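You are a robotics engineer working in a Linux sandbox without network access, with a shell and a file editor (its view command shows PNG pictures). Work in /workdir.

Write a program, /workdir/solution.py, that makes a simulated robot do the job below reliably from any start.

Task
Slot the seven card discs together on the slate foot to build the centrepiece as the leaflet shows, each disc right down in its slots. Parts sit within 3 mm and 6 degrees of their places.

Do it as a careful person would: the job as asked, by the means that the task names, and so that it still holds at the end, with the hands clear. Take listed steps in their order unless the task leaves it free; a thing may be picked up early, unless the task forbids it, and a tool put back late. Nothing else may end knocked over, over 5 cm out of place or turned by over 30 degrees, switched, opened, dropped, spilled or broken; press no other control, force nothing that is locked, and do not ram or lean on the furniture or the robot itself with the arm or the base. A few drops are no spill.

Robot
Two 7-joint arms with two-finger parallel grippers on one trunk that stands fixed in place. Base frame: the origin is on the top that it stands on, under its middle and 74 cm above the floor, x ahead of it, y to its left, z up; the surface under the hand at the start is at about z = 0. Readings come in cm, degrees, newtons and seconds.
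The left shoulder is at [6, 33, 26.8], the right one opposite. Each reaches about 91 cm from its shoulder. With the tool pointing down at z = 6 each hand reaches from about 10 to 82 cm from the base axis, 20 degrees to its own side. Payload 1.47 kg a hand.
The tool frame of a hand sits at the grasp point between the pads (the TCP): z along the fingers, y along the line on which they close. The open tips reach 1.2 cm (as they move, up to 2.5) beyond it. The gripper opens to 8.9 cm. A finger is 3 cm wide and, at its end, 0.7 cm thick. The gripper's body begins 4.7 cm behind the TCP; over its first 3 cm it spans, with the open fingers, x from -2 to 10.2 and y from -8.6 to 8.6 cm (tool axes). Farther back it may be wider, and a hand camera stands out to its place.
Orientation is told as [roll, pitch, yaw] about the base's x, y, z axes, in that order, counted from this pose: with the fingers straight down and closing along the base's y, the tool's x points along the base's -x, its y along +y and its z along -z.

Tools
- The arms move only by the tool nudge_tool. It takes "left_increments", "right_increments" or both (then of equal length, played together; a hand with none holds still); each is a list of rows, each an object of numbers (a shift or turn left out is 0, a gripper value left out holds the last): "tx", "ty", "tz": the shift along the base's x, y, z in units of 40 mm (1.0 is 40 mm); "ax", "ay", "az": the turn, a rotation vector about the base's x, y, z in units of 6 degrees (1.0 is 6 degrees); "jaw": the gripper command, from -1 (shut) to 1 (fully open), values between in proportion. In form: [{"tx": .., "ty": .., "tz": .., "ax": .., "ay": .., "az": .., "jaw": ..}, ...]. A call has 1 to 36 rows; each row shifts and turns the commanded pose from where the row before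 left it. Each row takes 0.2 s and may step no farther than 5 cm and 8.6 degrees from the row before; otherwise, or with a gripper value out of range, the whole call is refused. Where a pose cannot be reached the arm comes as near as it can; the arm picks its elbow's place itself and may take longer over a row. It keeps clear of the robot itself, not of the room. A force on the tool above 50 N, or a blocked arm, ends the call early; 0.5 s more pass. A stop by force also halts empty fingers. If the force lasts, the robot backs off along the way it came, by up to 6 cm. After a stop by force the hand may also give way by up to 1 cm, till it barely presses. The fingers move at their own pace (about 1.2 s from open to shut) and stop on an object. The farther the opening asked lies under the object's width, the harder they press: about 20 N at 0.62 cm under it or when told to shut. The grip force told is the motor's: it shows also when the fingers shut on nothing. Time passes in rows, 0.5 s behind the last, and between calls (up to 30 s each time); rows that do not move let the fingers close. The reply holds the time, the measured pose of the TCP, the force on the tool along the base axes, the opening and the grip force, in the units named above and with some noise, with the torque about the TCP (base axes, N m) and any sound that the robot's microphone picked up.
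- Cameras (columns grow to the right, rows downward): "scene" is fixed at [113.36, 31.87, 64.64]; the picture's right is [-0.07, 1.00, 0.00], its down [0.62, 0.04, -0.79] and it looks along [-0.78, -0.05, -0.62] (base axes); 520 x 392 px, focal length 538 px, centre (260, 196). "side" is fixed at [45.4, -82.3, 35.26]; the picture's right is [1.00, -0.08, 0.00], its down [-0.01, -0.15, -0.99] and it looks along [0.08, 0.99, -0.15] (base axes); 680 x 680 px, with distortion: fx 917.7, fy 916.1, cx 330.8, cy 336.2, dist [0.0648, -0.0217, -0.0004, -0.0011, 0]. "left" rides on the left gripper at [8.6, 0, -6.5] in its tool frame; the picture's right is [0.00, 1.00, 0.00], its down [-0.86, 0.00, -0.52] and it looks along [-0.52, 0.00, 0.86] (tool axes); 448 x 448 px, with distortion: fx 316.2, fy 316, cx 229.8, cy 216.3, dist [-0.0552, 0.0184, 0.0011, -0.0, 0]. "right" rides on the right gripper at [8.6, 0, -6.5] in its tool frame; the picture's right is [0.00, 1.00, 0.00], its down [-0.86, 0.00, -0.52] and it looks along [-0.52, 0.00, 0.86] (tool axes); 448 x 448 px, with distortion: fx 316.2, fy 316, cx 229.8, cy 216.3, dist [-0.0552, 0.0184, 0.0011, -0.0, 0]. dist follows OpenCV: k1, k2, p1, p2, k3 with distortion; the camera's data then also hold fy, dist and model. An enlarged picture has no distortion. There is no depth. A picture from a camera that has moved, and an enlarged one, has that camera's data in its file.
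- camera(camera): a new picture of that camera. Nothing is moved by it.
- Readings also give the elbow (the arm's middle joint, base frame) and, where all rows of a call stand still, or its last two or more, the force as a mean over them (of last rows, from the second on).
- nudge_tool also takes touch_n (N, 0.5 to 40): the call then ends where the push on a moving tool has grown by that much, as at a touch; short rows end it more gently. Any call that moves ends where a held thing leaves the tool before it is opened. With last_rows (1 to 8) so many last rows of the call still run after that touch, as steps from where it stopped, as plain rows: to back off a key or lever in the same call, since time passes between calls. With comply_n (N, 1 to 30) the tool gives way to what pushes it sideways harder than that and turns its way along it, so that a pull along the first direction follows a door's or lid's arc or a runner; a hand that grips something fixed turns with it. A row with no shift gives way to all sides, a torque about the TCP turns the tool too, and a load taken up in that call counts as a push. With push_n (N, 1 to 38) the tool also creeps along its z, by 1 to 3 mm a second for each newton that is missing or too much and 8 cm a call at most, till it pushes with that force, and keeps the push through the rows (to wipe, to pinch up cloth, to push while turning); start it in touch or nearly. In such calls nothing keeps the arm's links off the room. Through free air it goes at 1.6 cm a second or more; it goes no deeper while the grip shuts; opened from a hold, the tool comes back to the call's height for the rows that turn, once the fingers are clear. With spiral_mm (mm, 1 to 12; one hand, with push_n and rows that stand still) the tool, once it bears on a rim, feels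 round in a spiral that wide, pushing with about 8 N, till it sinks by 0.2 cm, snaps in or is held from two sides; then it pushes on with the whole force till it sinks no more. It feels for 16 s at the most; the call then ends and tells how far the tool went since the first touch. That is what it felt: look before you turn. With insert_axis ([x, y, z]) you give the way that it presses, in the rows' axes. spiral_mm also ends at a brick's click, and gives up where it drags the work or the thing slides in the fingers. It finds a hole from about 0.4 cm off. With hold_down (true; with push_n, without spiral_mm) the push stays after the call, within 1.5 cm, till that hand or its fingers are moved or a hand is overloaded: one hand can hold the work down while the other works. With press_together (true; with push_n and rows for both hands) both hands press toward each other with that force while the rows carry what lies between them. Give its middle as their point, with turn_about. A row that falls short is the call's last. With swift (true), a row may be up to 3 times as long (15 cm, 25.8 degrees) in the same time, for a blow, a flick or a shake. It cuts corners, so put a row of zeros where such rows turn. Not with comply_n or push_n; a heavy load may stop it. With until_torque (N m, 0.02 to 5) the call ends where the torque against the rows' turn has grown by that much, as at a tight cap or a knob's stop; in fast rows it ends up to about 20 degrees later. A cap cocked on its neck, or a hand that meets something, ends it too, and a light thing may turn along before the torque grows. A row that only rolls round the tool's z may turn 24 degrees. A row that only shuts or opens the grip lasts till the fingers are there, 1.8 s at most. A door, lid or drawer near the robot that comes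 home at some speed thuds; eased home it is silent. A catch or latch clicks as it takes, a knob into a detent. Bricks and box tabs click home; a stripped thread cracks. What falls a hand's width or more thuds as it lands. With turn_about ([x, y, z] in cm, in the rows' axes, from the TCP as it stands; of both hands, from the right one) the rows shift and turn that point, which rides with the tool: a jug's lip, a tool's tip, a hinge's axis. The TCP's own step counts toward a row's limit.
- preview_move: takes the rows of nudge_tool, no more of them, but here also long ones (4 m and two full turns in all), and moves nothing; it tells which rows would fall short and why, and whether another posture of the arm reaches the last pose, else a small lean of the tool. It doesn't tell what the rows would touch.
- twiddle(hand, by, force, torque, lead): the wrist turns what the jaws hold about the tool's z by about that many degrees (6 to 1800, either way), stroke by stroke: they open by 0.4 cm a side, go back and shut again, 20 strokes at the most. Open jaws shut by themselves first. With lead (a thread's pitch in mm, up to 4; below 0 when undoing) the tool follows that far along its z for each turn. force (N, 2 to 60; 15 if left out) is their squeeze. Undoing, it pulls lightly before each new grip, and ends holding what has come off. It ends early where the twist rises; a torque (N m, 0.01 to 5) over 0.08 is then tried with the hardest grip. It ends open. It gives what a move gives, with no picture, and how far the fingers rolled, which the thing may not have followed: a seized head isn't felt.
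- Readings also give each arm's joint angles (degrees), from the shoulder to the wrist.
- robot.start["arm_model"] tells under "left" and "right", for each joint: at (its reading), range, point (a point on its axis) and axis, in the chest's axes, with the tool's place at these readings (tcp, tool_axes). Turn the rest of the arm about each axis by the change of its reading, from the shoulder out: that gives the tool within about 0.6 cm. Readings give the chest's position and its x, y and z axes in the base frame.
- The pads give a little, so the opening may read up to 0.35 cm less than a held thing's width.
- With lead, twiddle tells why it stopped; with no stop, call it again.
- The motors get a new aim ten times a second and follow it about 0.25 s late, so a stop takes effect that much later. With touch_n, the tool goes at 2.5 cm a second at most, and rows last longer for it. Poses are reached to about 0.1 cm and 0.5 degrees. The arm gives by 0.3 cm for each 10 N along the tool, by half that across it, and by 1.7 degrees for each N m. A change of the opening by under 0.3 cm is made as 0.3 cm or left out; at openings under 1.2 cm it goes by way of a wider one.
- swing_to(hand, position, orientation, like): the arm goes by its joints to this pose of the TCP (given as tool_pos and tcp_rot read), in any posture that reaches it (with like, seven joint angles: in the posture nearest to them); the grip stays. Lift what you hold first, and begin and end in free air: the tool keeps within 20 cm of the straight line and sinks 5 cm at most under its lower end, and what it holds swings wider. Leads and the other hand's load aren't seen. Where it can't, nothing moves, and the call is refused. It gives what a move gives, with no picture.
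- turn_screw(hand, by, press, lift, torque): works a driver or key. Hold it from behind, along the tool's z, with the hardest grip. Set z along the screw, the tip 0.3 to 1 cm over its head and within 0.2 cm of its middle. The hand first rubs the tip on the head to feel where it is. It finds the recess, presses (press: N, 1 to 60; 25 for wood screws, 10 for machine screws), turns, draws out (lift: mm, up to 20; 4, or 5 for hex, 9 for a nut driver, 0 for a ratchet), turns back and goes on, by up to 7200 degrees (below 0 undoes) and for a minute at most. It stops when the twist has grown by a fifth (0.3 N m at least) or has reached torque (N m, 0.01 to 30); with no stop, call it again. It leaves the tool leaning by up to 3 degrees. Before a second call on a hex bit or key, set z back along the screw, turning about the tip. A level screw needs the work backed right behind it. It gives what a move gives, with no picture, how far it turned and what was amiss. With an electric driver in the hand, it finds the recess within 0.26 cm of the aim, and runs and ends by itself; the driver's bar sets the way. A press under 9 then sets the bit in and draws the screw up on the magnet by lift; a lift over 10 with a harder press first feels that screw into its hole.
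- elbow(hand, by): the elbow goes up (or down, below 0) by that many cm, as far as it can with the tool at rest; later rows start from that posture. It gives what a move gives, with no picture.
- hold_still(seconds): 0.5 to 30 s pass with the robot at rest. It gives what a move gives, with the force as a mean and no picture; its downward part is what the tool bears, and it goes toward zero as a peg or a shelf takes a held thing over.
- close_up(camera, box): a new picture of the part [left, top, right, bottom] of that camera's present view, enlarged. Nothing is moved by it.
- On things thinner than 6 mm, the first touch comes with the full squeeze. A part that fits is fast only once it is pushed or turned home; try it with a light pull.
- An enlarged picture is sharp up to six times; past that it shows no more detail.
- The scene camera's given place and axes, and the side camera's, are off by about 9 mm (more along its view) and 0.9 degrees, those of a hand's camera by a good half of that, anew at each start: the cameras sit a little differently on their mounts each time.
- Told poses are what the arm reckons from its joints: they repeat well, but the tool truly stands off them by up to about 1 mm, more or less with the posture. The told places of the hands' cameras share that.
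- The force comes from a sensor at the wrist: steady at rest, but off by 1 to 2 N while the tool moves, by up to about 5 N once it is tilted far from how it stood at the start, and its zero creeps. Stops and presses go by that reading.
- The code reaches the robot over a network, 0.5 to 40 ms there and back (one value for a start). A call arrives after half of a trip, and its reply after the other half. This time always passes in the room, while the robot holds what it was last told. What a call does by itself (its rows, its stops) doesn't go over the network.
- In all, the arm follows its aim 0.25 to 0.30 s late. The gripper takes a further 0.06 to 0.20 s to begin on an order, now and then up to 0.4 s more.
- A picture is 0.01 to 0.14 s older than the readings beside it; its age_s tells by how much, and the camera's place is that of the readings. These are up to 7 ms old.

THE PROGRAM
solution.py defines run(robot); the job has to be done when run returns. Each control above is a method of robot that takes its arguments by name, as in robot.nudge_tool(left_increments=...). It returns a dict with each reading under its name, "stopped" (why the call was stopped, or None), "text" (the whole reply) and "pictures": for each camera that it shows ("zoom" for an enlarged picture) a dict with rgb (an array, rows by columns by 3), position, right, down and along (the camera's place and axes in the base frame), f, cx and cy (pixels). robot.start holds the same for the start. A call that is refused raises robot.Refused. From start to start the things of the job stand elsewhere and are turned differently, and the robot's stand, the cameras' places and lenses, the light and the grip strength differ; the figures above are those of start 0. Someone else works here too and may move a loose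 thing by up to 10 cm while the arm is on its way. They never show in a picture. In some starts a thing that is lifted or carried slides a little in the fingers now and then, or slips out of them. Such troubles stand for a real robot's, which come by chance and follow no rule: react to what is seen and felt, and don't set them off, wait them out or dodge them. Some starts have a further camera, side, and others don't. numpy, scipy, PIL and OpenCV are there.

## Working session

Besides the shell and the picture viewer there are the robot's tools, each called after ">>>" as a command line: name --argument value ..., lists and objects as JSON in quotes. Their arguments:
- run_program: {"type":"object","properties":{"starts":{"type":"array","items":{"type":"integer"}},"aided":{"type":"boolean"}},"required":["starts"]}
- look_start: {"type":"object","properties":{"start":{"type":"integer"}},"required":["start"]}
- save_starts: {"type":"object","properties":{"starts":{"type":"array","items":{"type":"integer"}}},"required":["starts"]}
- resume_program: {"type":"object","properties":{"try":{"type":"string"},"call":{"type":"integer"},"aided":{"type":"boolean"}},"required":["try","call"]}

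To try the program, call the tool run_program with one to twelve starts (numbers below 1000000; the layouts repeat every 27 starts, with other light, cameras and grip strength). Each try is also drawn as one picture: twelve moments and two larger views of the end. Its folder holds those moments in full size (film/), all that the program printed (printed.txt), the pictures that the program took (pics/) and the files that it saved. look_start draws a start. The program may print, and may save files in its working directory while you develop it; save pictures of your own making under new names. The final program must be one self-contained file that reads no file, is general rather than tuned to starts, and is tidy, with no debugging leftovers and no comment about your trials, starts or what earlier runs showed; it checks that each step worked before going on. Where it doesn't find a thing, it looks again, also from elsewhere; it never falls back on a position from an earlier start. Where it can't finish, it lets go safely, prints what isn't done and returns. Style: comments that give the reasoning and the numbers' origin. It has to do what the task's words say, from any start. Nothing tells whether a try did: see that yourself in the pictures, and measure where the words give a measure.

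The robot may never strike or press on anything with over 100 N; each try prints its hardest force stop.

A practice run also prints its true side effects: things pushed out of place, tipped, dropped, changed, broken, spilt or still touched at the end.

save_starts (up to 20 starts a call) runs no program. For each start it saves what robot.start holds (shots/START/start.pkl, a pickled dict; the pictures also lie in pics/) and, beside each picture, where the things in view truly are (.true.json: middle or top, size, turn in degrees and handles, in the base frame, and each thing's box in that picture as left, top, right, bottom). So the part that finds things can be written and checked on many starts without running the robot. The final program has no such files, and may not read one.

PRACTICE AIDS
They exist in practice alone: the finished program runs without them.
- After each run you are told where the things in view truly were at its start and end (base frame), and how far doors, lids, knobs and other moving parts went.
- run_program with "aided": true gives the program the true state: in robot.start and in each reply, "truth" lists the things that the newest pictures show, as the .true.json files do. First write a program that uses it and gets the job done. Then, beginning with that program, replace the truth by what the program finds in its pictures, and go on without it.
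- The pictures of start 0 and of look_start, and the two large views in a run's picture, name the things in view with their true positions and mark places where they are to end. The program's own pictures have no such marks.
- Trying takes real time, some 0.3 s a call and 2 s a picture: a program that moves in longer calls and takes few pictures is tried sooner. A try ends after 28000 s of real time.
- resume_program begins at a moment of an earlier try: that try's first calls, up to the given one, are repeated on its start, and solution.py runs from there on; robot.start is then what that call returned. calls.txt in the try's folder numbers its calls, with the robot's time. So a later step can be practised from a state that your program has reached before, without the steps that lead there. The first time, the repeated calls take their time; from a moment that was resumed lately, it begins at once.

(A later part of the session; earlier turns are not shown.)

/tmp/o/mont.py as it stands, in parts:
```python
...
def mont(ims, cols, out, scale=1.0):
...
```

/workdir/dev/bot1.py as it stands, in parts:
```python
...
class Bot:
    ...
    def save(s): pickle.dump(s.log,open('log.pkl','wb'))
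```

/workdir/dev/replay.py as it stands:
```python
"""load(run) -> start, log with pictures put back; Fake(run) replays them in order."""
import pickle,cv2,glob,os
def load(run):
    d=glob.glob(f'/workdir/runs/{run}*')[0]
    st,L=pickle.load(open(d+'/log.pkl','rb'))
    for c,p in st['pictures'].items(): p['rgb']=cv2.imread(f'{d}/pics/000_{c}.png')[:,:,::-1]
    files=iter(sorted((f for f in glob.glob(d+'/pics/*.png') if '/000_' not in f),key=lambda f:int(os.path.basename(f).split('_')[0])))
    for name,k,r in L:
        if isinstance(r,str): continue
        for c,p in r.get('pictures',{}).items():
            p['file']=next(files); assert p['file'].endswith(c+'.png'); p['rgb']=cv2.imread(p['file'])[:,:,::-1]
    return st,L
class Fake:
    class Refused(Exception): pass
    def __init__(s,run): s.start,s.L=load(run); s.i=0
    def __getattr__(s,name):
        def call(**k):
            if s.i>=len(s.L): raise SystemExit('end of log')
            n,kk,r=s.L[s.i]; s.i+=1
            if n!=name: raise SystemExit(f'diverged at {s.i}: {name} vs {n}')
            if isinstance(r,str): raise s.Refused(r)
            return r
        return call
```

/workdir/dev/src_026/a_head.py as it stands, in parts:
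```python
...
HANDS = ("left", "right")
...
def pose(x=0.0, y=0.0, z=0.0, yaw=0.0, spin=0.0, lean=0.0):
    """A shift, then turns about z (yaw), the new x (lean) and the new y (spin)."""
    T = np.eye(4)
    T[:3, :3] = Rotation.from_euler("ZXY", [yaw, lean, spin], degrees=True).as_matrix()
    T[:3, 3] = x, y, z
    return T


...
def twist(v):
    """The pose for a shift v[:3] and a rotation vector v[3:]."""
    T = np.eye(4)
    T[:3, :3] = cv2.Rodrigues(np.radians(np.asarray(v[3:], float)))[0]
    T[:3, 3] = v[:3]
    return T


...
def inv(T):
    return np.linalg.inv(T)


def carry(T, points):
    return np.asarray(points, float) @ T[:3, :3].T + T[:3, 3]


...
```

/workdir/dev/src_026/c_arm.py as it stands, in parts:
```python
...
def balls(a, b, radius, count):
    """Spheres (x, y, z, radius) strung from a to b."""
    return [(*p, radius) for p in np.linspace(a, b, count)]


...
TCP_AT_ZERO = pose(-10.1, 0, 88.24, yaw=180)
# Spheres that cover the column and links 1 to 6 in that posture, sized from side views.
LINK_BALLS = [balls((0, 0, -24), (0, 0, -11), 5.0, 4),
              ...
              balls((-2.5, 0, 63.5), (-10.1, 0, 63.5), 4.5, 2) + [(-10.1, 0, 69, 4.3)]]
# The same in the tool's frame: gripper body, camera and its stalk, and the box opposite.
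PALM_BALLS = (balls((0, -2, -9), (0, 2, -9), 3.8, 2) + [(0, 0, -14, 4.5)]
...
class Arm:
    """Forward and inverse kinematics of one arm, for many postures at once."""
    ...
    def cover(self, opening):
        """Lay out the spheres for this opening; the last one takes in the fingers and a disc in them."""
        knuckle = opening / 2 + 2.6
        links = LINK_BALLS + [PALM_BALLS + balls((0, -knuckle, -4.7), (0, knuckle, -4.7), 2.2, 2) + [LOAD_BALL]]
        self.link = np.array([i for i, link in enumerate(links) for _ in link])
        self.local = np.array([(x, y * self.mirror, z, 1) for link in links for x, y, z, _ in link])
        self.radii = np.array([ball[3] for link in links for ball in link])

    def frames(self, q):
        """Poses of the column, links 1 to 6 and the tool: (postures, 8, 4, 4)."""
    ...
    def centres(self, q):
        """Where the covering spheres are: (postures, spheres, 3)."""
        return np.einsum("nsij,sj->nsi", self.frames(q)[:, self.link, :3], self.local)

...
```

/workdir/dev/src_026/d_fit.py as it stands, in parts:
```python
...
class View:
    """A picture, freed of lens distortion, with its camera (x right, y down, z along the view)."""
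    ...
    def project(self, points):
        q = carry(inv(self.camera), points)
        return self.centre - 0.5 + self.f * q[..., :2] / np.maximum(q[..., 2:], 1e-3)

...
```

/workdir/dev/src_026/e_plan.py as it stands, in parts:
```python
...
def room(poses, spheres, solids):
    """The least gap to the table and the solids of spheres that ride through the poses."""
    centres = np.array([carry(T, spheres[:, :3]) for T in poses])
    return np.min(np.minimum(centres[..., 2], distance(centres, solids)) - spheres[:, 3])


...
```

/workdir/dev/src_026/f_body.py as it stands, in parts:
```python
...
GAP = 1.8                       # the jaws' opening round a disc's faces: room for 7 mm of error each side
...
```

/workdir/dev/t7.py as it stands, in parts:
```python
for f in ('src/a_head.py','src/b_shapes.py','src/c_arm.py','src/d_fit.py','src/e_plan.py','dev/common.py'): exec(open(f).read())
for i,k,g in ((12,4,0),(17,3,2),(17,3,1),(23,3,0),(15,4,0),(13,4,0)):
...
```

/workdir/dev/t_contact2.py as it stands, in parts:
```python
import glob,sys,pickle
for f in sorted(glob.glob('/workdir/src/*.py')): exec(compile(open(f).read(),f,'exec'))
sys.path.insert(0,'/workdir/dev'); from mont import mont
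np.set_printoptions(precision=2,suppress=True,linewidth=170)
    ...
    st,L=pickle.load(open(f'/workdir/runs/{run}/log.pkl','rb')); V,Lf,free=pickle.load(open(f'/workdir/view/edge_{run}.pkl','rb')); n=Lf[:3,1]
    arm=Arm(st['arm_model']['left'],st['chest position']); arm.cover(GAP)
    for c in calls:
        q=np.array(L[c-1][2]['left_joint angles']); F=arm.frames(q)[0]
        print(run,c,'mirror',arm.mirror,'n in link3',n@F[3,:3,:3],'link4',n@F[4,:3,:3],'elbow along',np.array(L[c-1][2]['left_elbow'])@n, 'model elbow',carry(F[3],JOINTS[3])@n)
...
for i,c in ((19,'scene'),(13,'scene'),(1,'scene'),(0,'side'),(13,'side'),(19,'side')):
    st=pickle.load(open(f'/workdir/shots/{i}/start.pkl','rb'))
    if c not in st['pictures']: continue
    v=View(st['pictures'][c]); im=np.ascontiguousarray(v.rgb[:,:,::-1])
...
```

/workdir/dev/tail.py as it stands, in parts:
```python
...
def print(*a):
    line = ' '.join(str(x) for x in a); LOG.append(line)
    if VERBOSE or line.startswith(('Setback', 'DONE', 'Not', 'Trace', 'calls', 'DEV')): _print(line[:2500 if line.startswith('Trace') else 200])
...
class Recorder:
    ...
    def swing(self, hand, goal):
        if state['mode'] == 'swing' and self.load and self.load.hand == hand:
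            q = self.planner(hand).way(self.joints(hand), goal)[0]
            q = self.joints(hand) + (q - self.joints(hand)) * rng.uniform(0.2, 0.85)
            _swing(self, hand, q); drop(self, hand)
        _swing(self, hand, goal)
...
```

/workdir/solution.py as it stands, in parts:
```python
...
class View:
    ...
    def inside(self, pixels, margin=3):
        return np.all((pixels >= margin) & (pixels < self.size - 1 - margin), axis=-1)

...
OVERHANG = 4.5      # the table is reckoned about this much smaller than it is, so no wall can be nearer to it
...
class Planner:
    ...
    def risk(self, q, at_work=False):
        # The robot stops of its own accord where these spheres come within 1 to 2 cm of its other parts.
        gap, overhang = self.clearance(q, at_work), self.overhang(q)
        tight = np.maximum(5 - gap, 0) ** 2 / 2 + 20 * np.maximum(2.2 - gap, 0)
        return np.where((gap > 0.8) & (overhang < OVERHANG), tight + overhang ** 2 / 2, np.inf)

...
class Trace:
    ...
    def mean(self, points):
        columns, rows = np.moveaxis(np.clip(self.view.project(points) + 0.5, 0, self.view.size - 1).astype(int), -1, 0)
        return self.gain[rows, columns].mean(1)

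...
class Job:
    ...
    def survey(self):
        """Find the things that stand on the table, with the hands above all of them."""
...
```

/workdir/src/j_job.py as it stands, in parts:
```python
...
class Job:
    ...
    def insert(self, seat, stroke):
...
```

View /workdir/view/room.jpg

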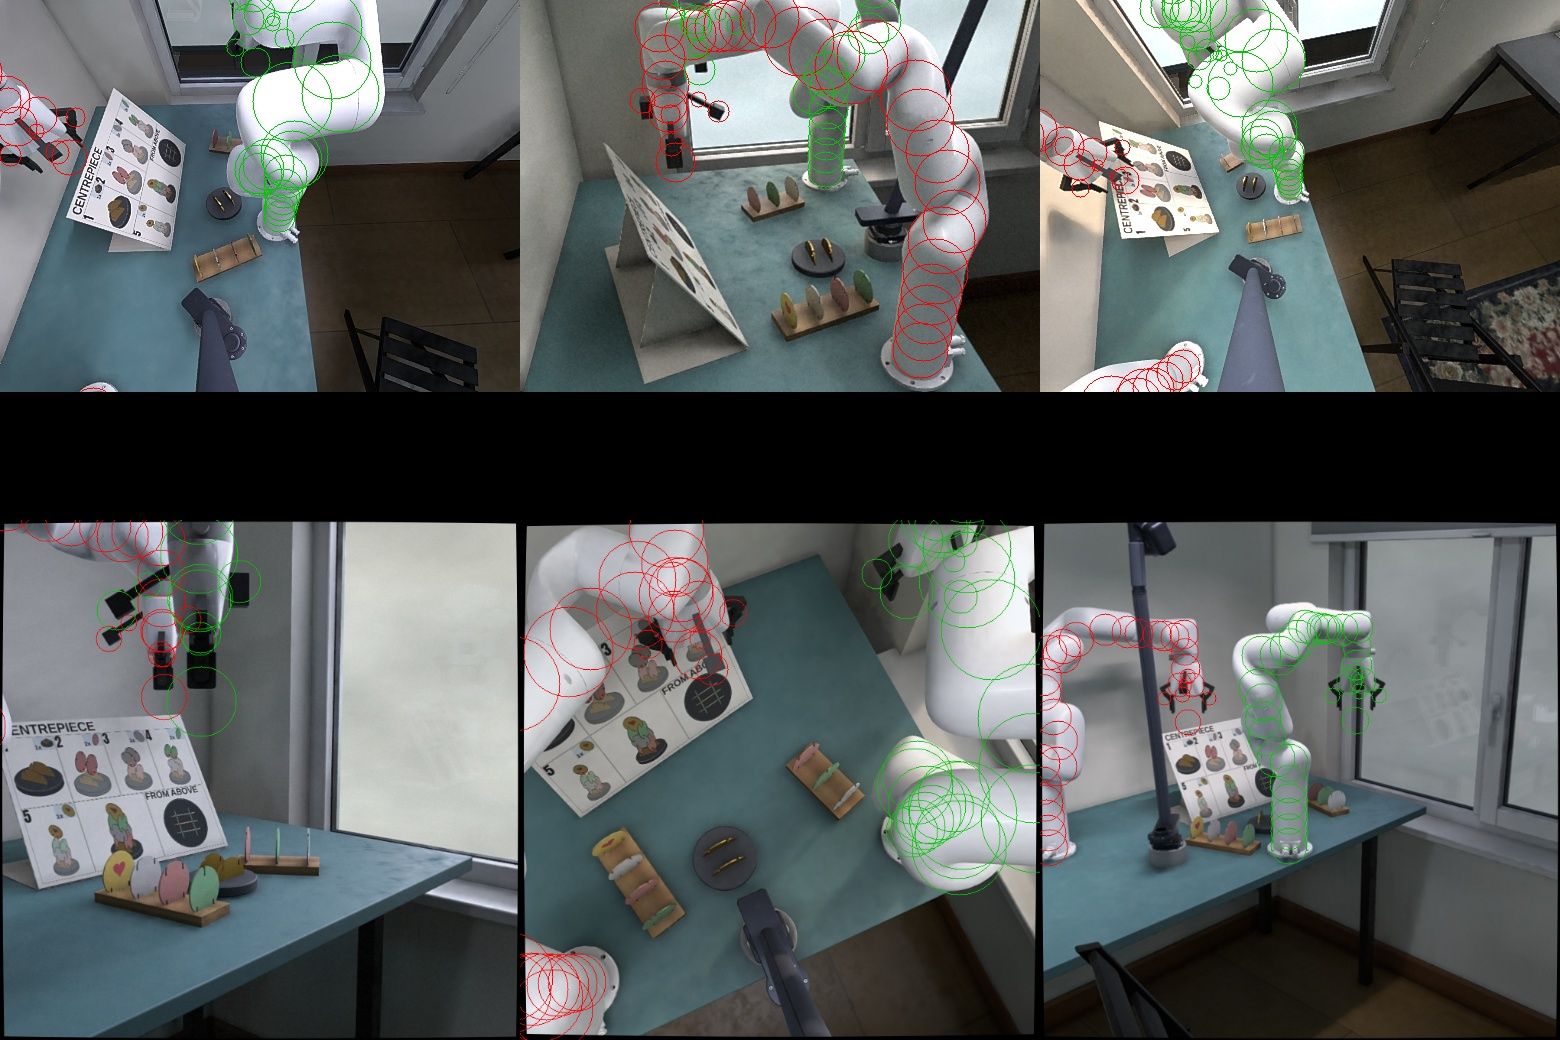

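```bash
cd /workdir && cat > dev/t_links.py <<'EOF'
import glob,sys,pickle
for f in sorted(glob.glob('/workdir/src/*.py')): exec(compile(open(f).read(),f,'exec'))
sys.path.insert(0,'/workdir/dev'); from mont import mont
COL=[(128,128,128),(0,0,255),(0,160,0),(255,0,0),(0,140,255),(255,0,255),(200,200,0),(0,255,255)]
ims=[]
for a in sys.argv[1:]:
    i,c=a.split(',')
    st=pickle.load(open(f'/workdir/shots/{i}/start.pkl','rb'))
    if c not in st['pictures']: continue
    v=View(st['pictures'][c]); k=780/v.rgb.shape[1]; im=cv2.resize(np.ascontiguousarray(v.rgb[:,:,::-1]),None,fx=k,fy=k,interpolation=cv2.INTER_CUBIC)
    im=(255*(im/255.)**1.3).astype(np.uint8)
    for h in HANDS:
        arm=Arm(st['arm_model'][h],st['chest position']); s=arm.centres(np.array(st[h+'_joint angles']))[0]
        d=carry(inv(v.camera),s)[:,2]
        for p,dd,r,l in zip(v.project(s),d,arm.radii,arm.link):
            if dd>r+1: cv2.circle(im,np.rint(p*k).astype(int),round(k*v.f*r/dd),COL[l],1,cv2.LINE_AA)
    cv2.putText(im,a,(5,20),0,0.7,(0,255,0),2)
    ims.append(im)
mont(ims,2,'/workdir/view/room.jpg')
EOF
python3 - <<'EOF'
import pickle
for i in range(40):
    st=pickle.load(open(f'/workdir/shots/{i}/start.pkl','rb'))
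    if i in (0,19): print(st['arm_model'])
EOF
python3 dev/t_links.py 19,side 13,side 19,scene 13,scene
```

```text
{'left': {'at': [-57.9, -22.86, 26.13, 119.24, 9.96, 81.62, 144.95], 'range': [[-175.0, 175.0], [-116.0, 118.0], [-175.0, 175.0], [-3.0, 181.0], [-175.0, 175.0], [-95.0, 178.0], [-175.0, 175.0]], 'point': [[6.0, 33.0, 0.0], [6.0, 33.0, 0.0], [-0.05, 23.36, 27.0], [4.22, 25.81, 28.83], [33.64, 44.81, 31.39], [33.64, 44.81, 31.39], [39.86, 49.17, 21.69]], 'axis': [[0.0, 0.0, -1.0], [-0.8471, 0.5314, 0.0], [0.2065, 0.3292, -0.9214], [-0.545, 0.8208, 0.1711], [-0.8099, -0.5681, 0.1457], [-0.5743, 0.8187, -0.0001], [-0.0001, 0.0001, 1.0]], 'slides': [False, False, False, False, False, False, False], 'tcp': [39.86, 49.17, 6.71], 'tool_axes': [[-1.0, 0.0001, -0.0001], [0.0001, 1.0, -0.0001], [0.0001, -0.0001, -1.0]]}, 'right': {'at': [35.35, 12.0, 6.99, 82.7, -1.55, 85.34, -137.72], 'range': [[-175.0, 175.0], [-116.0, 118.0], [-175.0, 175.0], [-3.0, 181.0], [-175.0, 175.0], [-95.0, 178.0], [-175.0, 175.0]], 'point': [[6.0, -33.0, 0.0], [6.0, -33.0, 0.0], [10.97, -29.47, 28.66], [14.76, -26.0, 27.58], [40.6, -2.75, 32.54], [40.6, -2.75, 32.54], [46.24, 2.36, 22.85]], 'axis': [[0.0, 0.0, 1.0], [-0.5785, 0.8157, 0.0], [0.1696, 0.1203, 0.9781], [-0.6713, 0.7407, 0.0253], [0.7372, 0.6709, -0.0805], [-0.6732, 0.7395, -0.0017], [0.0016, -0.0008, -1.0]], 'slides': [False, False, False, False, False, False, False], 'tcp': [46.26, 2.34, 7.87], 'tool_axes': [[-1.0, -0.0006, -0.0016], [-0.0006, 1.0, -0.0008], [0.0016, -0.0008, -1.0]]}}
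{'left': {'at': [28.48, 9.84, 13.17, 90.02, -2.26, 80.34, -138.2], 'range': [[-175.0, 175.0], [-116.0, 118.0], [-175.0, 175.0], [-3.0, 181.0], [-175.0, 175.0], [-95.0, 178.0], [-175.0, 175.0]], 'point': [[6.0, 33.0, 0.0], [6.0, 33.0, 0.0], [10.4, 30.61, 28.87], [14.26, 27.16, 28.0], [40.58, 4.0, 29.92], [40.58, 4.0, 29.92], [46.25, -1.08, 20.23]], 'axis': [[0.0, 0.0, -1.0], [0.4769, 0.879, 0.0], [-0.1502, 0.0815, -0.9853], [0.6617, 0.7488, -0.0389], [-0.7346, 0.6578, 0.1667], [0.6671, 0.745, 0.0], [-0.0008, 0.0008, 1.0]], 'slides': [False, False, False, False, False, False, False], 'tcp': [46.26, -1.09, 5.25], 'tool_axes': [[-1.0, 0.0008, -0.0008], [0.0008, 1.0, -0.0008], [0.0008, -0.0008, -1.0]]}, 'right': {'at': [-53.8, -24.41, 14.43, 119.88, 6.01, 83.93, 138.76], 'range': [[-175.0, 175.0], [-116.0, 118.0], [-175.0, 175.0], [-3.0, 181.0], [-175.0, 175.0], [-95.0, 178.0], [-175.0, 175.0]], 'point': [[6.0, -33.0, 0.0], [6.0, -33.0, 0.0], [-1.15, -23.23, 26.68], [2.64, -26.19, 28.79], [29.39, -48.58, 32.8], [29.39, -48.58, 32.8], [35.1, -53.58, 23.09]], 'axis': [[0.0, 0.0, 1.0], [0.8069, 0.5907, 0.0], [-0.2441, 0.3335, 0.9106], [0.6475, 0.7551, -0.103], [0.7476, -0.6556, -0.1067], [0.6594, 0.7518, 0.0012], [0.0, 0.0015, -1.0]], 'slides': [False, False, False, False, False, False, False], 'tcp': [35.1, -53.56, 8.11], 'tool_axes': [[-1.0, 0.0003, 0.0], [0.0003, 1.0, 0.0015], [0.0, 0.0015, -1.0]]}}
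```

View /workdir/view/room.jpg

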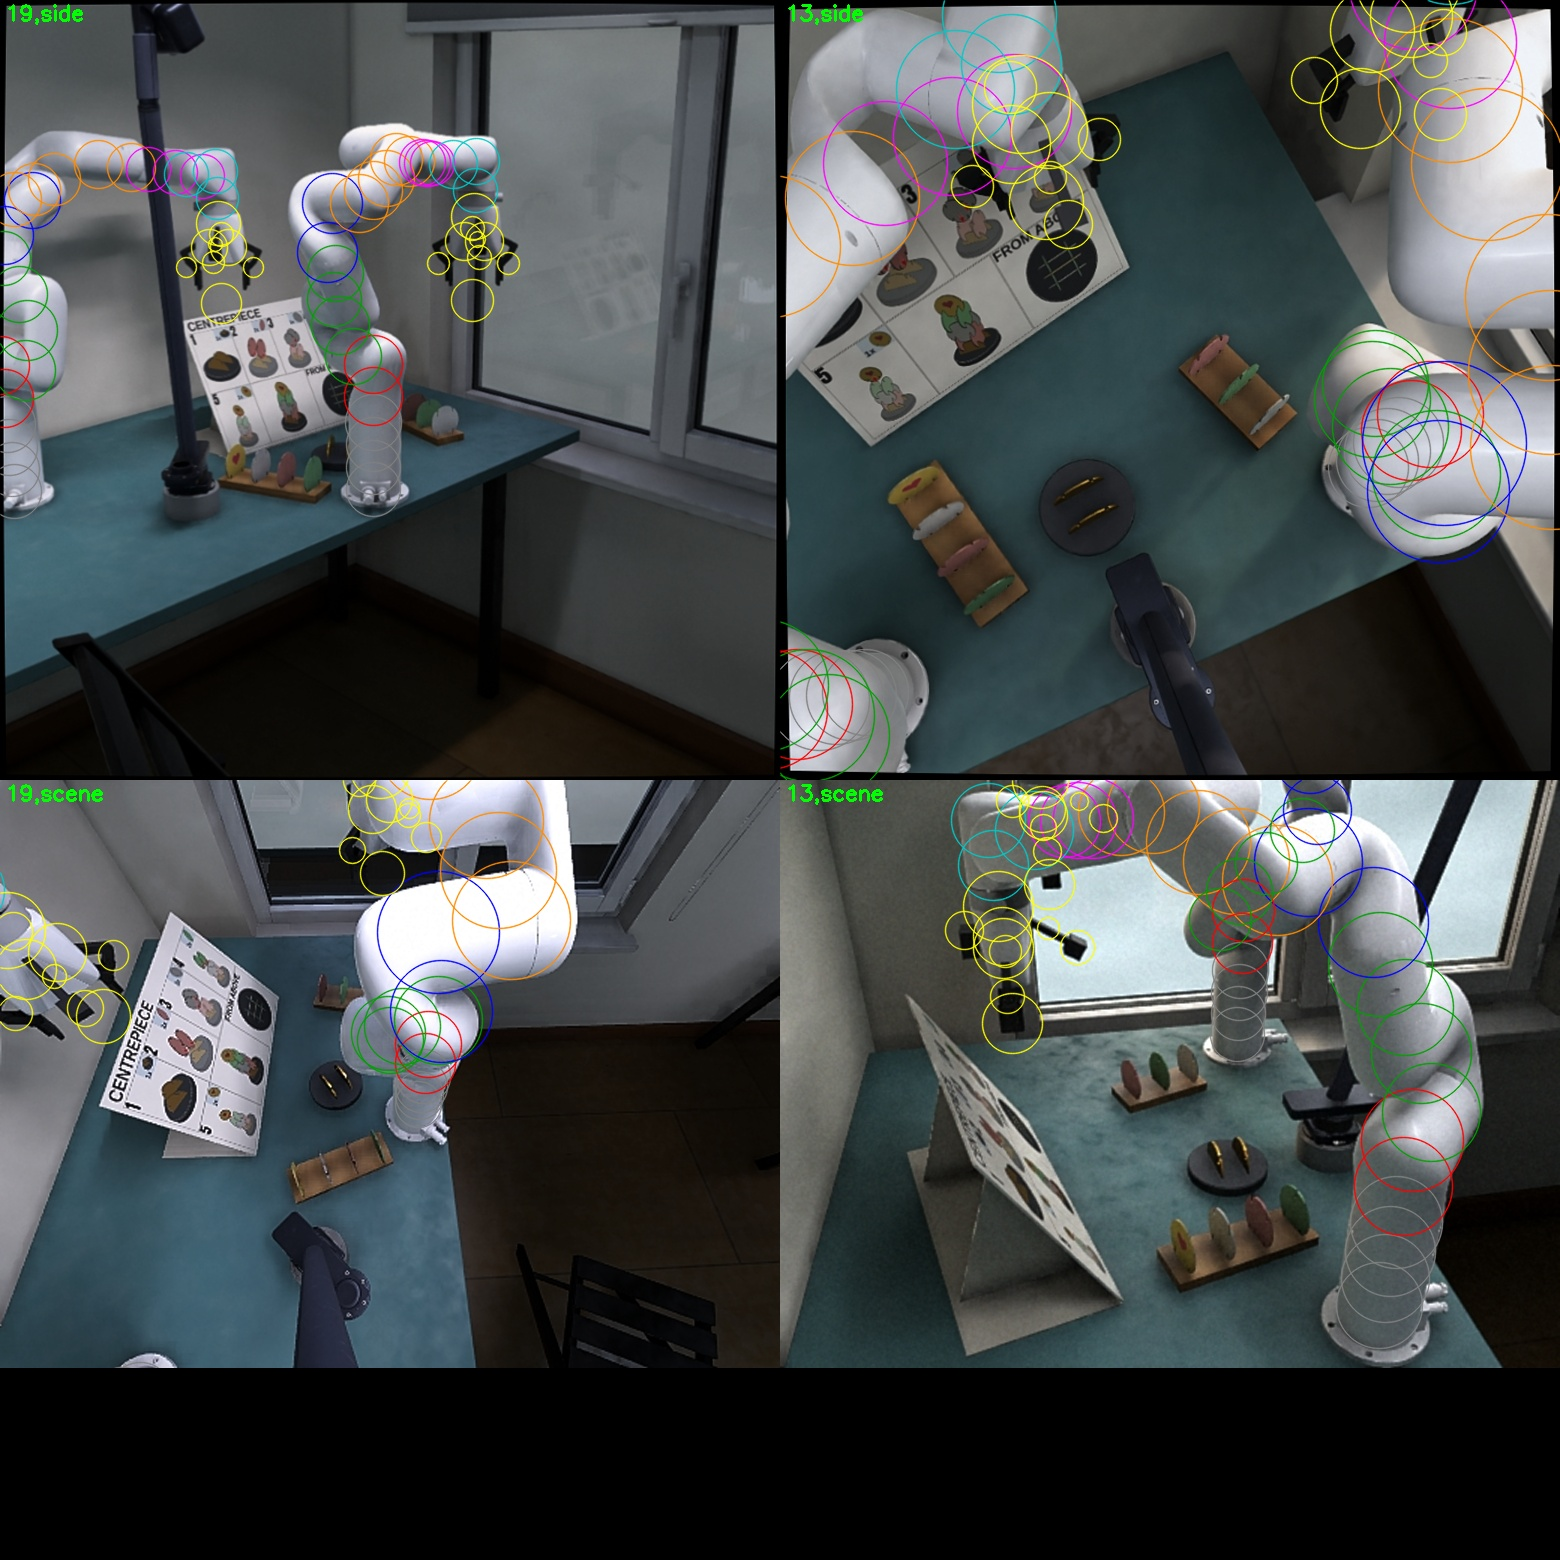

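```bash
cd /workdir && cat > dev/exp_sil.py <<'EOF'

def _run(robot):
    job = Job(robot); body = job.body; job.survey()
    global OVERHANG; OVERHANG = 0.1
    body.table = body.table.mean(0) + (body.table - body.table.mean(0)) * 0.85
    arm, rng, done = body.arms["right"], np.random.default_rng(1), 0
    lens = body.lenses["side"]
    for _ in range(4000):
        q = rng.uniform((-170, -35, -170, 55, -170, 0, -90), (170, 45, 170, 170, 170, 150, 90))
        planner = body.planner("right")
        if not planner.risk(q[None])[0] < 1 or not lens.inside(lens.project(arm.centres(q)[0]), 25).all() or arm.centres(q)[0, -8:, 2].min() < 36:
            continue
        try:
            body.swing("right", q)
        except Trouble as t:
            print("Setback", t)
        robot.hold_still(seconds=0.6)
        robot.camera(camera="side"); done += 1
        if done >= 45: break
EOF
cat src/*.py dev/tail.py dev/exp_sil.py > solution.py; python3 -c "import solution"
```

```text
(no output)
```

>>> run_program --starts '[19]' --aided true

```text
start 19: the program ran to its end; ended at 351 s after 249 calls; force stops 0; side effects: none; picture: runs/029_start19/film.png
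truly, at the start (base frame, cm): slate foot middle [23.5, -26.4, 2.8], turned -10.0 degrees; slotted disc middle [8.3, -16.5, 4.2], turned -24.0 degrees; slotted disc middle [44.4, -42.1, 4.2], turned -57.0 degrees; slotted disc middle [10.5, -11.5, 4.2], turned -24.0 degrees; slotted disc middle [35.2, -48.2, 4.2], turned -57.0 degrees; slotted disc middle [6.0, -21.5, 4.2], turned -24.0 degrees; slotted disc middle [39.8, -45.1, 4.2], turned -57.0 degrees; slotted disc middle [12.8, -6.5, 4.2], turned -24.0 degrees; leaflet middle [45.6, -12.4, 13.3], turned -46.0 degrees; disc rack middle [39.8, -45.2, 0.8], turned -57.0 degrees; window handle middle [41.4, -97.0, 28.7], turned to 0.0 degrees (shut 0.0, open 90.0)
truly, at the end (base frame, cm): slate foot middle [23.5, -26.4, 2.8], turned -10.0 degrees; slotted disc middle [8.3, -16.5, 4.2], turned -24.0 degrees; slotted disc middle [44.4, -42.1, 4.2], turned -57.0 degrees; slotted disc middle [10.5, -11.5, 4.2], turned -24.0 degrees; slotted disc middle [35.2, -48.2, 4.2], turned -57.0 degrees; slotted disc middle [6.0, -21.5, 4.2], turned -24.0 degrees; slotted disc middle [39.8, -45.1, 4.2], turned -57.0 degrees; slotted disc middle [12.8, -6.5, 4.2], turned -24.0 degrees; leaflet middle [45.6, -12.4, 13.3], turned -46.0 degrees; disc rack middle [39.8, -45.2, 0.8], turned -57.0 degrees
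truly, parts that move: window handle turns from 0 (shut) to 90 (open) degrees: 0 at the start, 0 to 0 on the way, 0 at the end
Setback the right arm found no way
Setback the right arm found no way
Setback no clear way for the arm
Setback no clear way for the arm
Setback the right arm found no way
Setback no clear way for the arm
Setback the right arm found no way
Setback no clear way for the arm
Setback the right arm found no way
Setback the right arm found no way
Setback the right arm found no way
calls 249 cpu 36
```

```bash
cd /workdir && cat > dev/t_carve.py <<'EOF'
import glob,sys,pickle
for f in sorted(glob.glob('/workdir/src/*.py')): exec(compile(open(f).read(),f,'exec'))
exec(open('/workdir/dev/replay.py').read())
sys.path.insert(0,'/workdir/dev'); from mont import mont
st,L=load('029'); arm=Arm(st['arm_model']['right'],st['chest position']); left=Arm(st['arm_model']['left'],st['chest position'])
shots=[];last=st
for name,k,r in L:
    if isinstance(r,str): continue
    if 'right_joint angles' in r: last=r
    if name=='camera' and k['camera']=='side': shots.append((View(r['pictures']['side']),np.array(last['right_joint angles']),np.array(last['left_joint angles'])))
print(len(shots))
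ims=np.array([v.rgb for v,_,_ in shots]).astype(np.float32)
# background: median of the pixels not near the model
masks=[]
for v,q,ql in shots:
    m=np.zeros(v.rgb.shape[:2],np.uint8); s=arm.centres(q)[0]; d=carry(inv(v.camera),s)[:,2]
    for p,dd,r in zip(v.project(s),d,arm.radii): cv2.circle(m,np.rint(p).astype(int),round(v.f*(r+4.5)/dd),1,-1)
    masks.append(m>0)
masks=np.array(masks); bg=np.where(masks[...,None],np.nan,ims)
import warnings; warnings.simplefilter('ignore')
bg=np.stack([np.nanmedian(bg[...,c],0) for c in range(3)],-1); valid=~np.isnan(bg[...,0]); bg=np.nan_to_num(bg)
sils=[]
for im,m in zip(ims,masks):
    far=valid&~m; gain=np.median(im[far]+1,0)/np.median(bg[far]+1,0)
    d=cv2.GaussianBlur(np.log(im/gain+8)-np.log(bg+8),(0,0),1.0)
    s=(d.mean(2)>0.13)|(np.abs(d[...,2]-d[...,1])>0.05)|(d.mean(2)<-0.4)
    s=cv2.morphologyEx(s.astype(np.uint8),cv2.MORPH_OPEN,np.ones((3,3))); s=cv2.morphologyEx(s,cv2.MORPH_CLOSE,np.ones((7,7)))
    sils.append(np.where(valid,s*255,128).astype(np.uint8))
pickle.dump((shots[0][0].camera,shots[0][0].f,shots[0][0].centre,[q for _,q,_ in shots],sils,st['arm_model'],st['chest position'],ims.astype(np.uint8)),open('/workdir/view/sil.pkl','wb'))
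mont([x for i in (0,7,14,21,28,35) for x in (np.ascontiguousarray(shots[i][0].rgb[:,:,::-1]),cv2.cvtColor(sils[i],cv2.COLOR_GRAY2BGR))],4,'/workdir/view/room.jpg',0.55)
EOF
python3 dev/t_carve.py
```

```text
45
```

View /workdir/view/room.jpg

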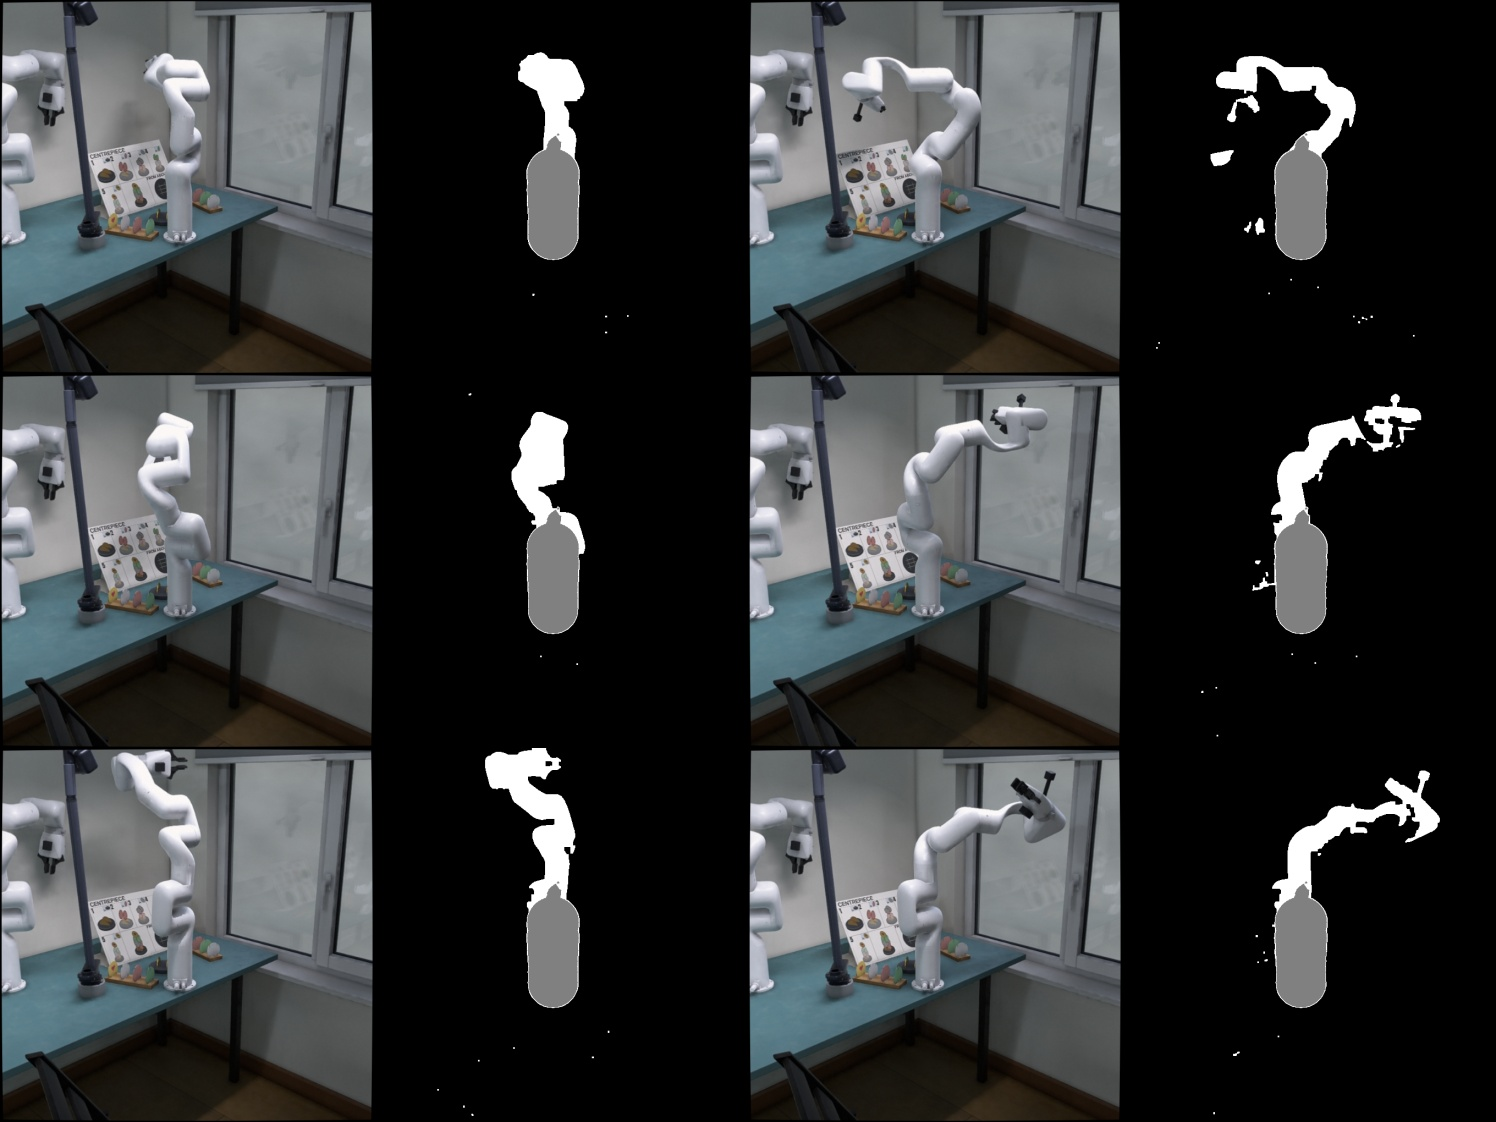

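```bash
cd /workdir && cat > dev/t_carve2.py <<'EOF'
import glob,sys,pickle,os
for f in sorted(glob.glob('/workdir/src/*.py')): exec(compile(open(f).read(),f,'exec'))
sys.path.insert(0,'/workdir/dev'); from mont import mont
from scipy.optimize import minimize
cam,f,c,Q,sils,model,chest,ims=pickle.load(open('/workdir/view/sil.pkl','rb'))
arm=Arm(model['right'],chest); arm.cover(GAP); F=arm.frames(np.array(Q))
S=[]
for s,im in zip(sils,ims):
    g=cv2.GaussianBlur(im,(0,0),1).astype(float); white=(g[...,2]-g[...,0]>3)&(g[...,0]>0.85*g[...,1])&(g[...,0]>55)
    S.append(cv2.GaussianBlur(np.where(s==128,white,s>0).astype(np.float32),(0,0),1.0))
def occ(P,link,cam):
    out=np.zeros(len(P))
    for Fi,s in zip(F,S):
        q=carry(inv(cam)@Fi[link],P); p=(c-0.5+f*q[:,:2]/q[:,2:]).astype(np.float32)
        n=len(p); p=np.resize(p,((n+999)//1000*1000,2)).reshape(-1,1000,2)
        out+=cv2.remap(s,p,None,cv2.INTER_LINEAR).ravel()[:n]
    return out/len(S)
def grid(link,step,m=5):
    b=arm.local[arm.link==link,:3]; r=arm.radii[arm.link==link][:,None]
    ax=[np.arange(np.floor(l-m),h+m,step) for l,h in zip((b-r).min(0),(b+r).max(0))]
    return np.stack(np.meshgrid(*ax,indexing='ij'),-1)
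if not os.path.exists('/workdir/view/cam.npy'):
    G={l:grid(l,1.5).reshape(-1,3) for l in (3,4,6,7)}
    piv=pose(0,0,np.linalg.norm(cam[:3,3]-(6,-33,50)))
    mv=lambda x:cam@piv@twist(np.r_[x[0],x[1],0,0,0,x[2]])@inv(piv)
    r=minimize(lambda x:-sum((occ(P,l,mv(x))**10).sum() for l,P in G.items()),np.zeros(3),method='Nelder-Mead',options=dict(initial_simplex=np.vstack([np.zeros(3),np.eye(3)]),xatol=0.03,fatol=0.1))
    print(r.x); np.save('/workdir/view/cam.npy',mv(r.x))
cam=np.load('/workdir/view/cam.npy'); out=[]; K=11; V={}
for link in (1,2,3,4,5,6,7):
    g=grid(link,0.5); o=occ(g.reshape(-1,3),link,cam).reshape(g.shape[:3]); V[link]=g[o>0.88]
    for ax in (0,1):
        keep=[a for a in range(3) if a!=ax]; im=o.max(ax)
        im=cv2.resize((np.clip((im-0.7)/0.25,0,1)*255).astype(np.uint8).T[::-1],None,fx=K/2,fy=K/2,interpolation=cv2.INTER_LINEAR); im=cv2.cvtColor(im,cv2.COLOR_GRAY2BGR)
        lo=g[0,0,0][keep]-0.25; px=lambda p:(round((p[0]-lo[0])*K),round(im.shape[0]-(p[1]-lo[1])*K))
        for t in range(-30,100,5):
            cv2.line(im,px((t,-99)),px((t,199)),(200,120,0),1); cv2.line(im,px((-99,t)),px((99,t)),(200,120,0),1)
            cv2.putText(im,str(t),(px((t,0))[0],im.shape[0]-3),0,0.4,(0,255,255)); cv2.putText(im,str(t),(1,px((0,t))[1]),0,0.4,(0,255,255))
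        for b,r in zip(arm.local[arm.link==link,:3],arm.radii[arm.link==link]): cv2.circle(im,px(b[keep]),round(r*K),(0,0,255),1)
        cv2.putText(im,f"link {link} {'xyz'[keep[0]]}-z",(30,14),0,0.5,(0,255,0),1); out.append(im)
pickle.dump(V,open('/workdir/view/vox.pkl','wb'))
mont(out[2:],4,'/workdir/view/room.jpg')
EOF
python3 dev/t_carve2.py
```

```text
[-0.60750002  1.81233195  0.75292641]
```

View /workdir/view/room.jpg

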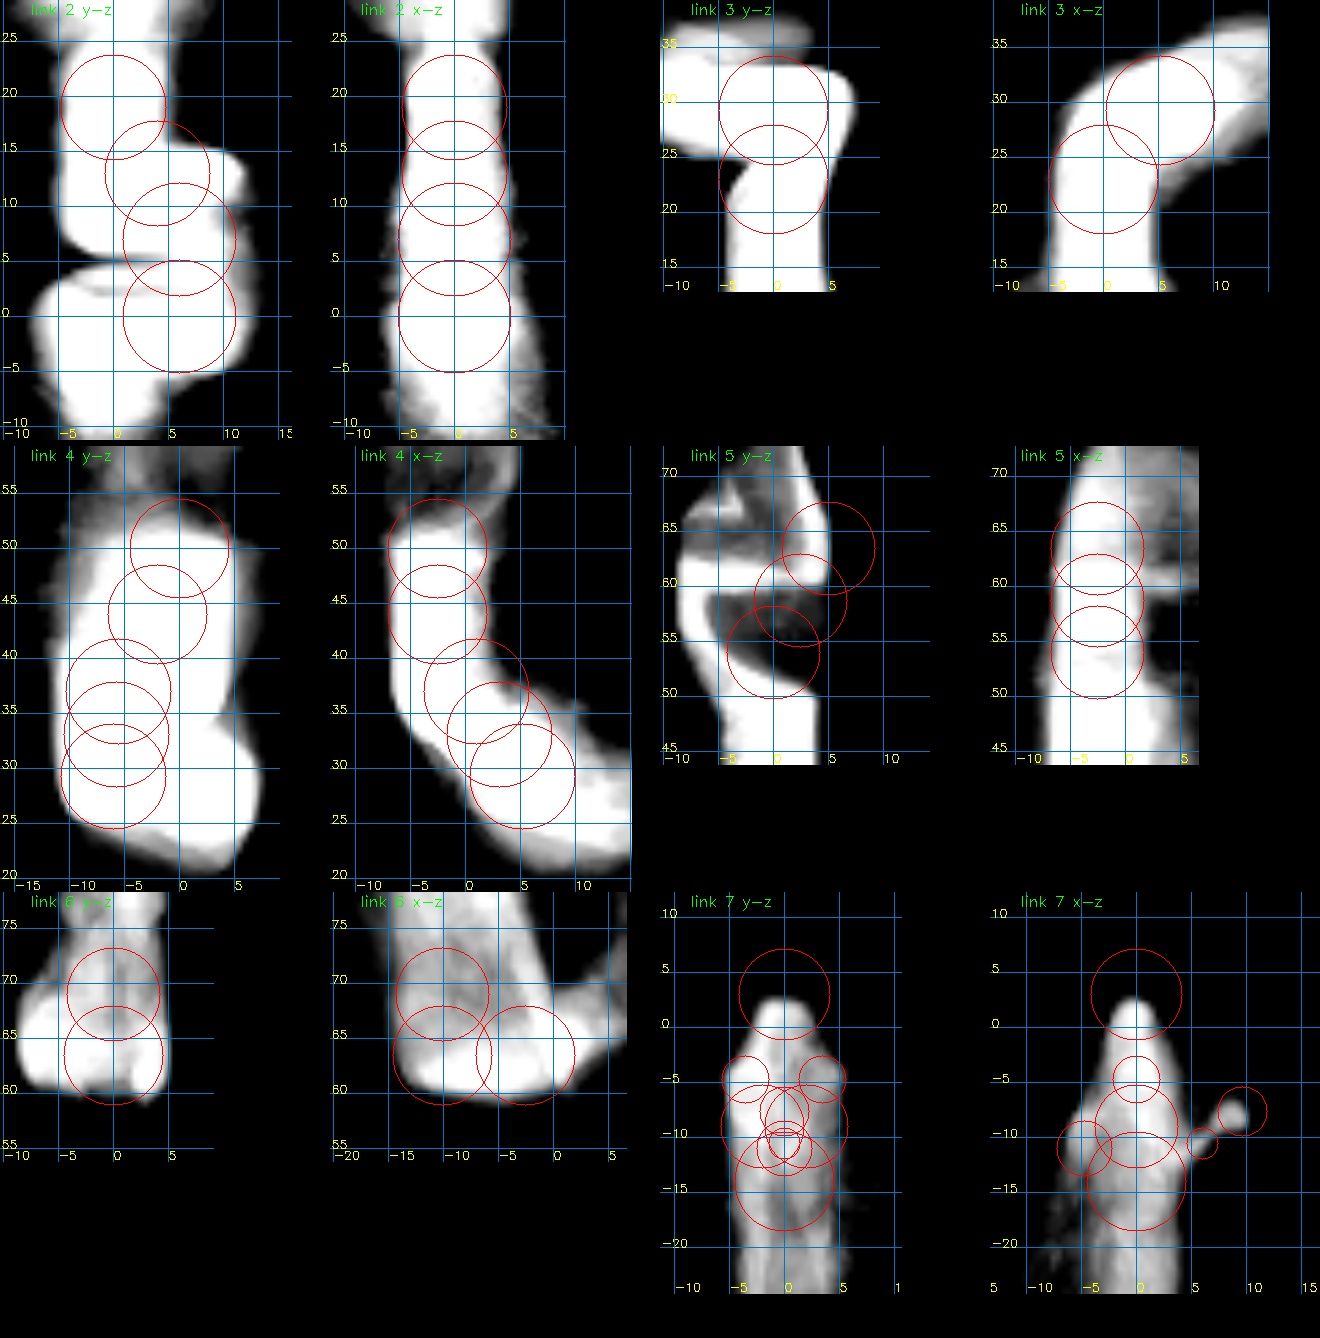

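```bash
cd /workdir && cp -r src dev/src_028 && python3 - <<'EOF'
import re
s=open('src/c_arm.py').read()
a=s.index('# Spheres that cover the column'); b=s.index("# The same in the tool's frame")
s=s[:a]+'''# Spheres that cover the column and links 1 to 6 in that posture, sized from the arm's outlines in pictures.
LINK_BALLS = [balls((0, 0, -24), (0, 0, -11), 5.0, 4),
              [(0, 0, -6.5, 5.2), (0, -2.3, 0, 5.4)],
              balls((0, 7.5, 0), (0, 7.5, 11.3), 5.4, 3) + balls((0, 0, 10), (0, 0, 18), 5.0, 2),
              [(0, 1, 26, 5.0), (5.25, 2.3, 29.3, 5.2)],
              balls((5.25, -6.6, 29.3), (-2.5, -6.6, 37.5), 5.0, 3) + [(-2.5, -5, 44, 4.8)] + balls((-2.5, 0, 40), (-2.5, 0, 47), 4.8, 2),
              [(-2.5, -2.5, 52, 4.3), (-2.5, -5, 57.5, 4.0), (-2.5, -4.8, 63.5, 4.4)],
              balls((-2.5, 0.7, 63.5), (-10.1, 0.7, 63.5), 4.5, 2) + [(-10.1, 0, 69, 4.3)]]
'''+s[b:]
open('src/c_arm.py','w').write(s)
EOF
python3 dev/t_contact.py | grep -v TEXT | cut -c1-220; python3 dev/t_carve2.py; cp view/room.jpg view/room2.jpg; python3 dev/t_links.py 19,side 13,side 13,scene 4,side; python3 dev/mont.py view/room3.jpg 2 0.6 view/room2.jpg view/room.jpg; cat dev/t_gap.py; grep -l "would meet" runs/02*/log.pkl
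```

```text
028_start6 551 swing_to left reach 46.0 link 7 [-0.  59.3 47.7] q [159.2 -83.5  21.8 119.7  33.8 138.3 -32.8] | None
     like [160.6 -83.1  22.2 120.   33.8 137.5 -31.5] reach along path [46. 46. 46. 46. 46. 46. 46. 46. 46. 46. 46.]
028_start6 552 swing_to left reach 42.9 link 4 [ 4.8 55.8 61.5] q [ 65.5 -37.5 -18.5  50.7 -37.4 161.6 -77.6] | None
     like [ 67.1 -37.8 -17.9  50.6 -38.1 162.2 -76. ] reach along path [46.  45.  42.8 39.3 35.6 37.2 39.1 40.  41.3 42.1 42.7]
028_start6 553 swing_to left reach 44.6 link 4 [ 1.9 55.7 62.5] q [ 72.3 -47.7 -15.3  64.  -33.4 160.2 -62.2] | stopped (left hand): the arm was blocked; the commanded pose is now the measured one
     like [ 91.7 -71.6  -8.2  91.4 -21.9 158.6 -23.5] reach along path [42.9 43.4 44.  44.6 45.  45.3 45.5 45.5 45.4 45.2 45.2]
554 camera
702 camera
028_start6 703 swing_to left reach 37.2 link 4 [-3.4 40.5 54.8] q [ 13.9 -34.4  15.1 107.3  12.7 104.  128.1] | None
     like [ 16.  -34.1  13.9 107.3  12.  103.9 128.9] reach along path [30.6 28.8 27.9 27.8 27.8 27.7 28.4 30.  32.1 34.6 37.4]
028_start6 704 swing_to left reach 44.2 link 3 [-6.1 47.2 50.1] q [ 62.6 -45.6  23.6 115.9  19.6 105.1 124.4] | stopped (left hand): the arm was blocked; the commanded pose is now the measured one
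     like [ 95.1 -58.2  33.  123.8  29.1 107.4 116. ] reach along path [37.2 39.1 40.9 42.4 43.6 44.4 45.5 46.1 46.2 45.7 44.7]
705 camera
[(np.float64(46.1), 7, 47), (np.float64(46.0), 7, 47), (np.float64(46.0), 7, 39), (np.float64(44.6), 4, 62), (np.float64(44.6), 4, 50), (np.float64(44.3), 4, 50), (np.float64(44.2), 3, 50), (np.float64(43.9), 4, 50), (np
028_start19 243 hold_still seconds reach 45.9 link 5 [43.4 14.  46.4] q [ 41.9   6.9 -12.  104.6  55.5 106.1 133.4] | None
244 close_up
028_start19 245 nudge_tool left_increments reach 54.8 link 4 [33.9 36.8 52.4] q [-40.1  30.6  86.9 107.9  32.2  85.8 150.4] | stopped in row 1 (left hand): the arm was blocked (forearm on something outside); the commande
028_start19 246 nudge_tool left_increments reach 53.9 link 4 [28.1 41.7 51.5] q [-70.   33.9 114.1 133.5  48.9  58.7 140.8] | stopped in row 6 (left hand): the arm was blocked (forearm on something outside); the commande
[(np.float64(54.8), 4, 52), (np.float64(54.4), 4, 52), (np.float64(53.9), 4, 51), (np.float64(52.1), 7, 47), (np.float64(52.0), 7, 47), (np.float64(48.9), 5, 70), (np.float64(48.7), 5, 59), (np.float64(47.2), 5, 53), (np
"""python3 dev/t_gap.py RUN call hand : closest pairs of the arm model at that call"""
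import sys,pickle,glob
for f in sorted(glob.glob('/workdir/src/*.py')): exec(compile(open(f).read(),f,'exec'))
np.set_printoptions(precision=1,suppress=True,linewidth=200,legacy='1.25')
st,L=pickle.load(open(glob.glob(f'/workdir/runs/{sys.argv[1]}*')[0]+'/log.pkl','rb')); R=dict(st)
for n,k,r in L[:int(sys.argv[2])]:
    if not isinstance(r,str): R.update(r)
print(r if isinstance(r,str) else r['text'][:600])
h=sys.argv[3]; A={x:Arm(st['arm_model'][x],st['chest position']) for x in HANDS}
for x in HANDS: A[x].cover(max(R[x+'_gripper_width'],GAP))
a,b=A[h],A[other(h)]
q=np.array(R[h+'_joint angles']); print('q',q,'other',R[other(h)+'_joint angles'],R[other(h)+'_tool_pos'],'elbow',R[h+'_elbow'])
c=a.centres(q)[0]; d=b.centres(np.array(R[other(h)+'_joint angles']))[0]
def least(G,la,lb,tag,pa):
    for idx in np.argsort(G.ravel())[:3]:
        i,j=np.unravel_index(idx,G.shape); print(tag,'gap',G[i,j].round(1),'link',la[i],'ball',i,pa[i],'vs',lb[j])
least(cdist(c,d)-np.add.outer(a.radii,b.radii),a.link,b.link,'other arm',c)
least(cdist(c,TRUNK_BALLS[:,:3])-np.add.outer(a.radii,TRUNK_BALLS[:,3]),a.link,TRUNK_BALLS,'trunk',c)
G=cdist(c,c)-np.add.outer(a.radii,a.radii); G[np.subtract.outer(a.link,a.link)<3]=99; least(G,a.link,a.link,'self',c)
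runs/021_start1/log.pkl
runs/028_start25/log.pkl
```

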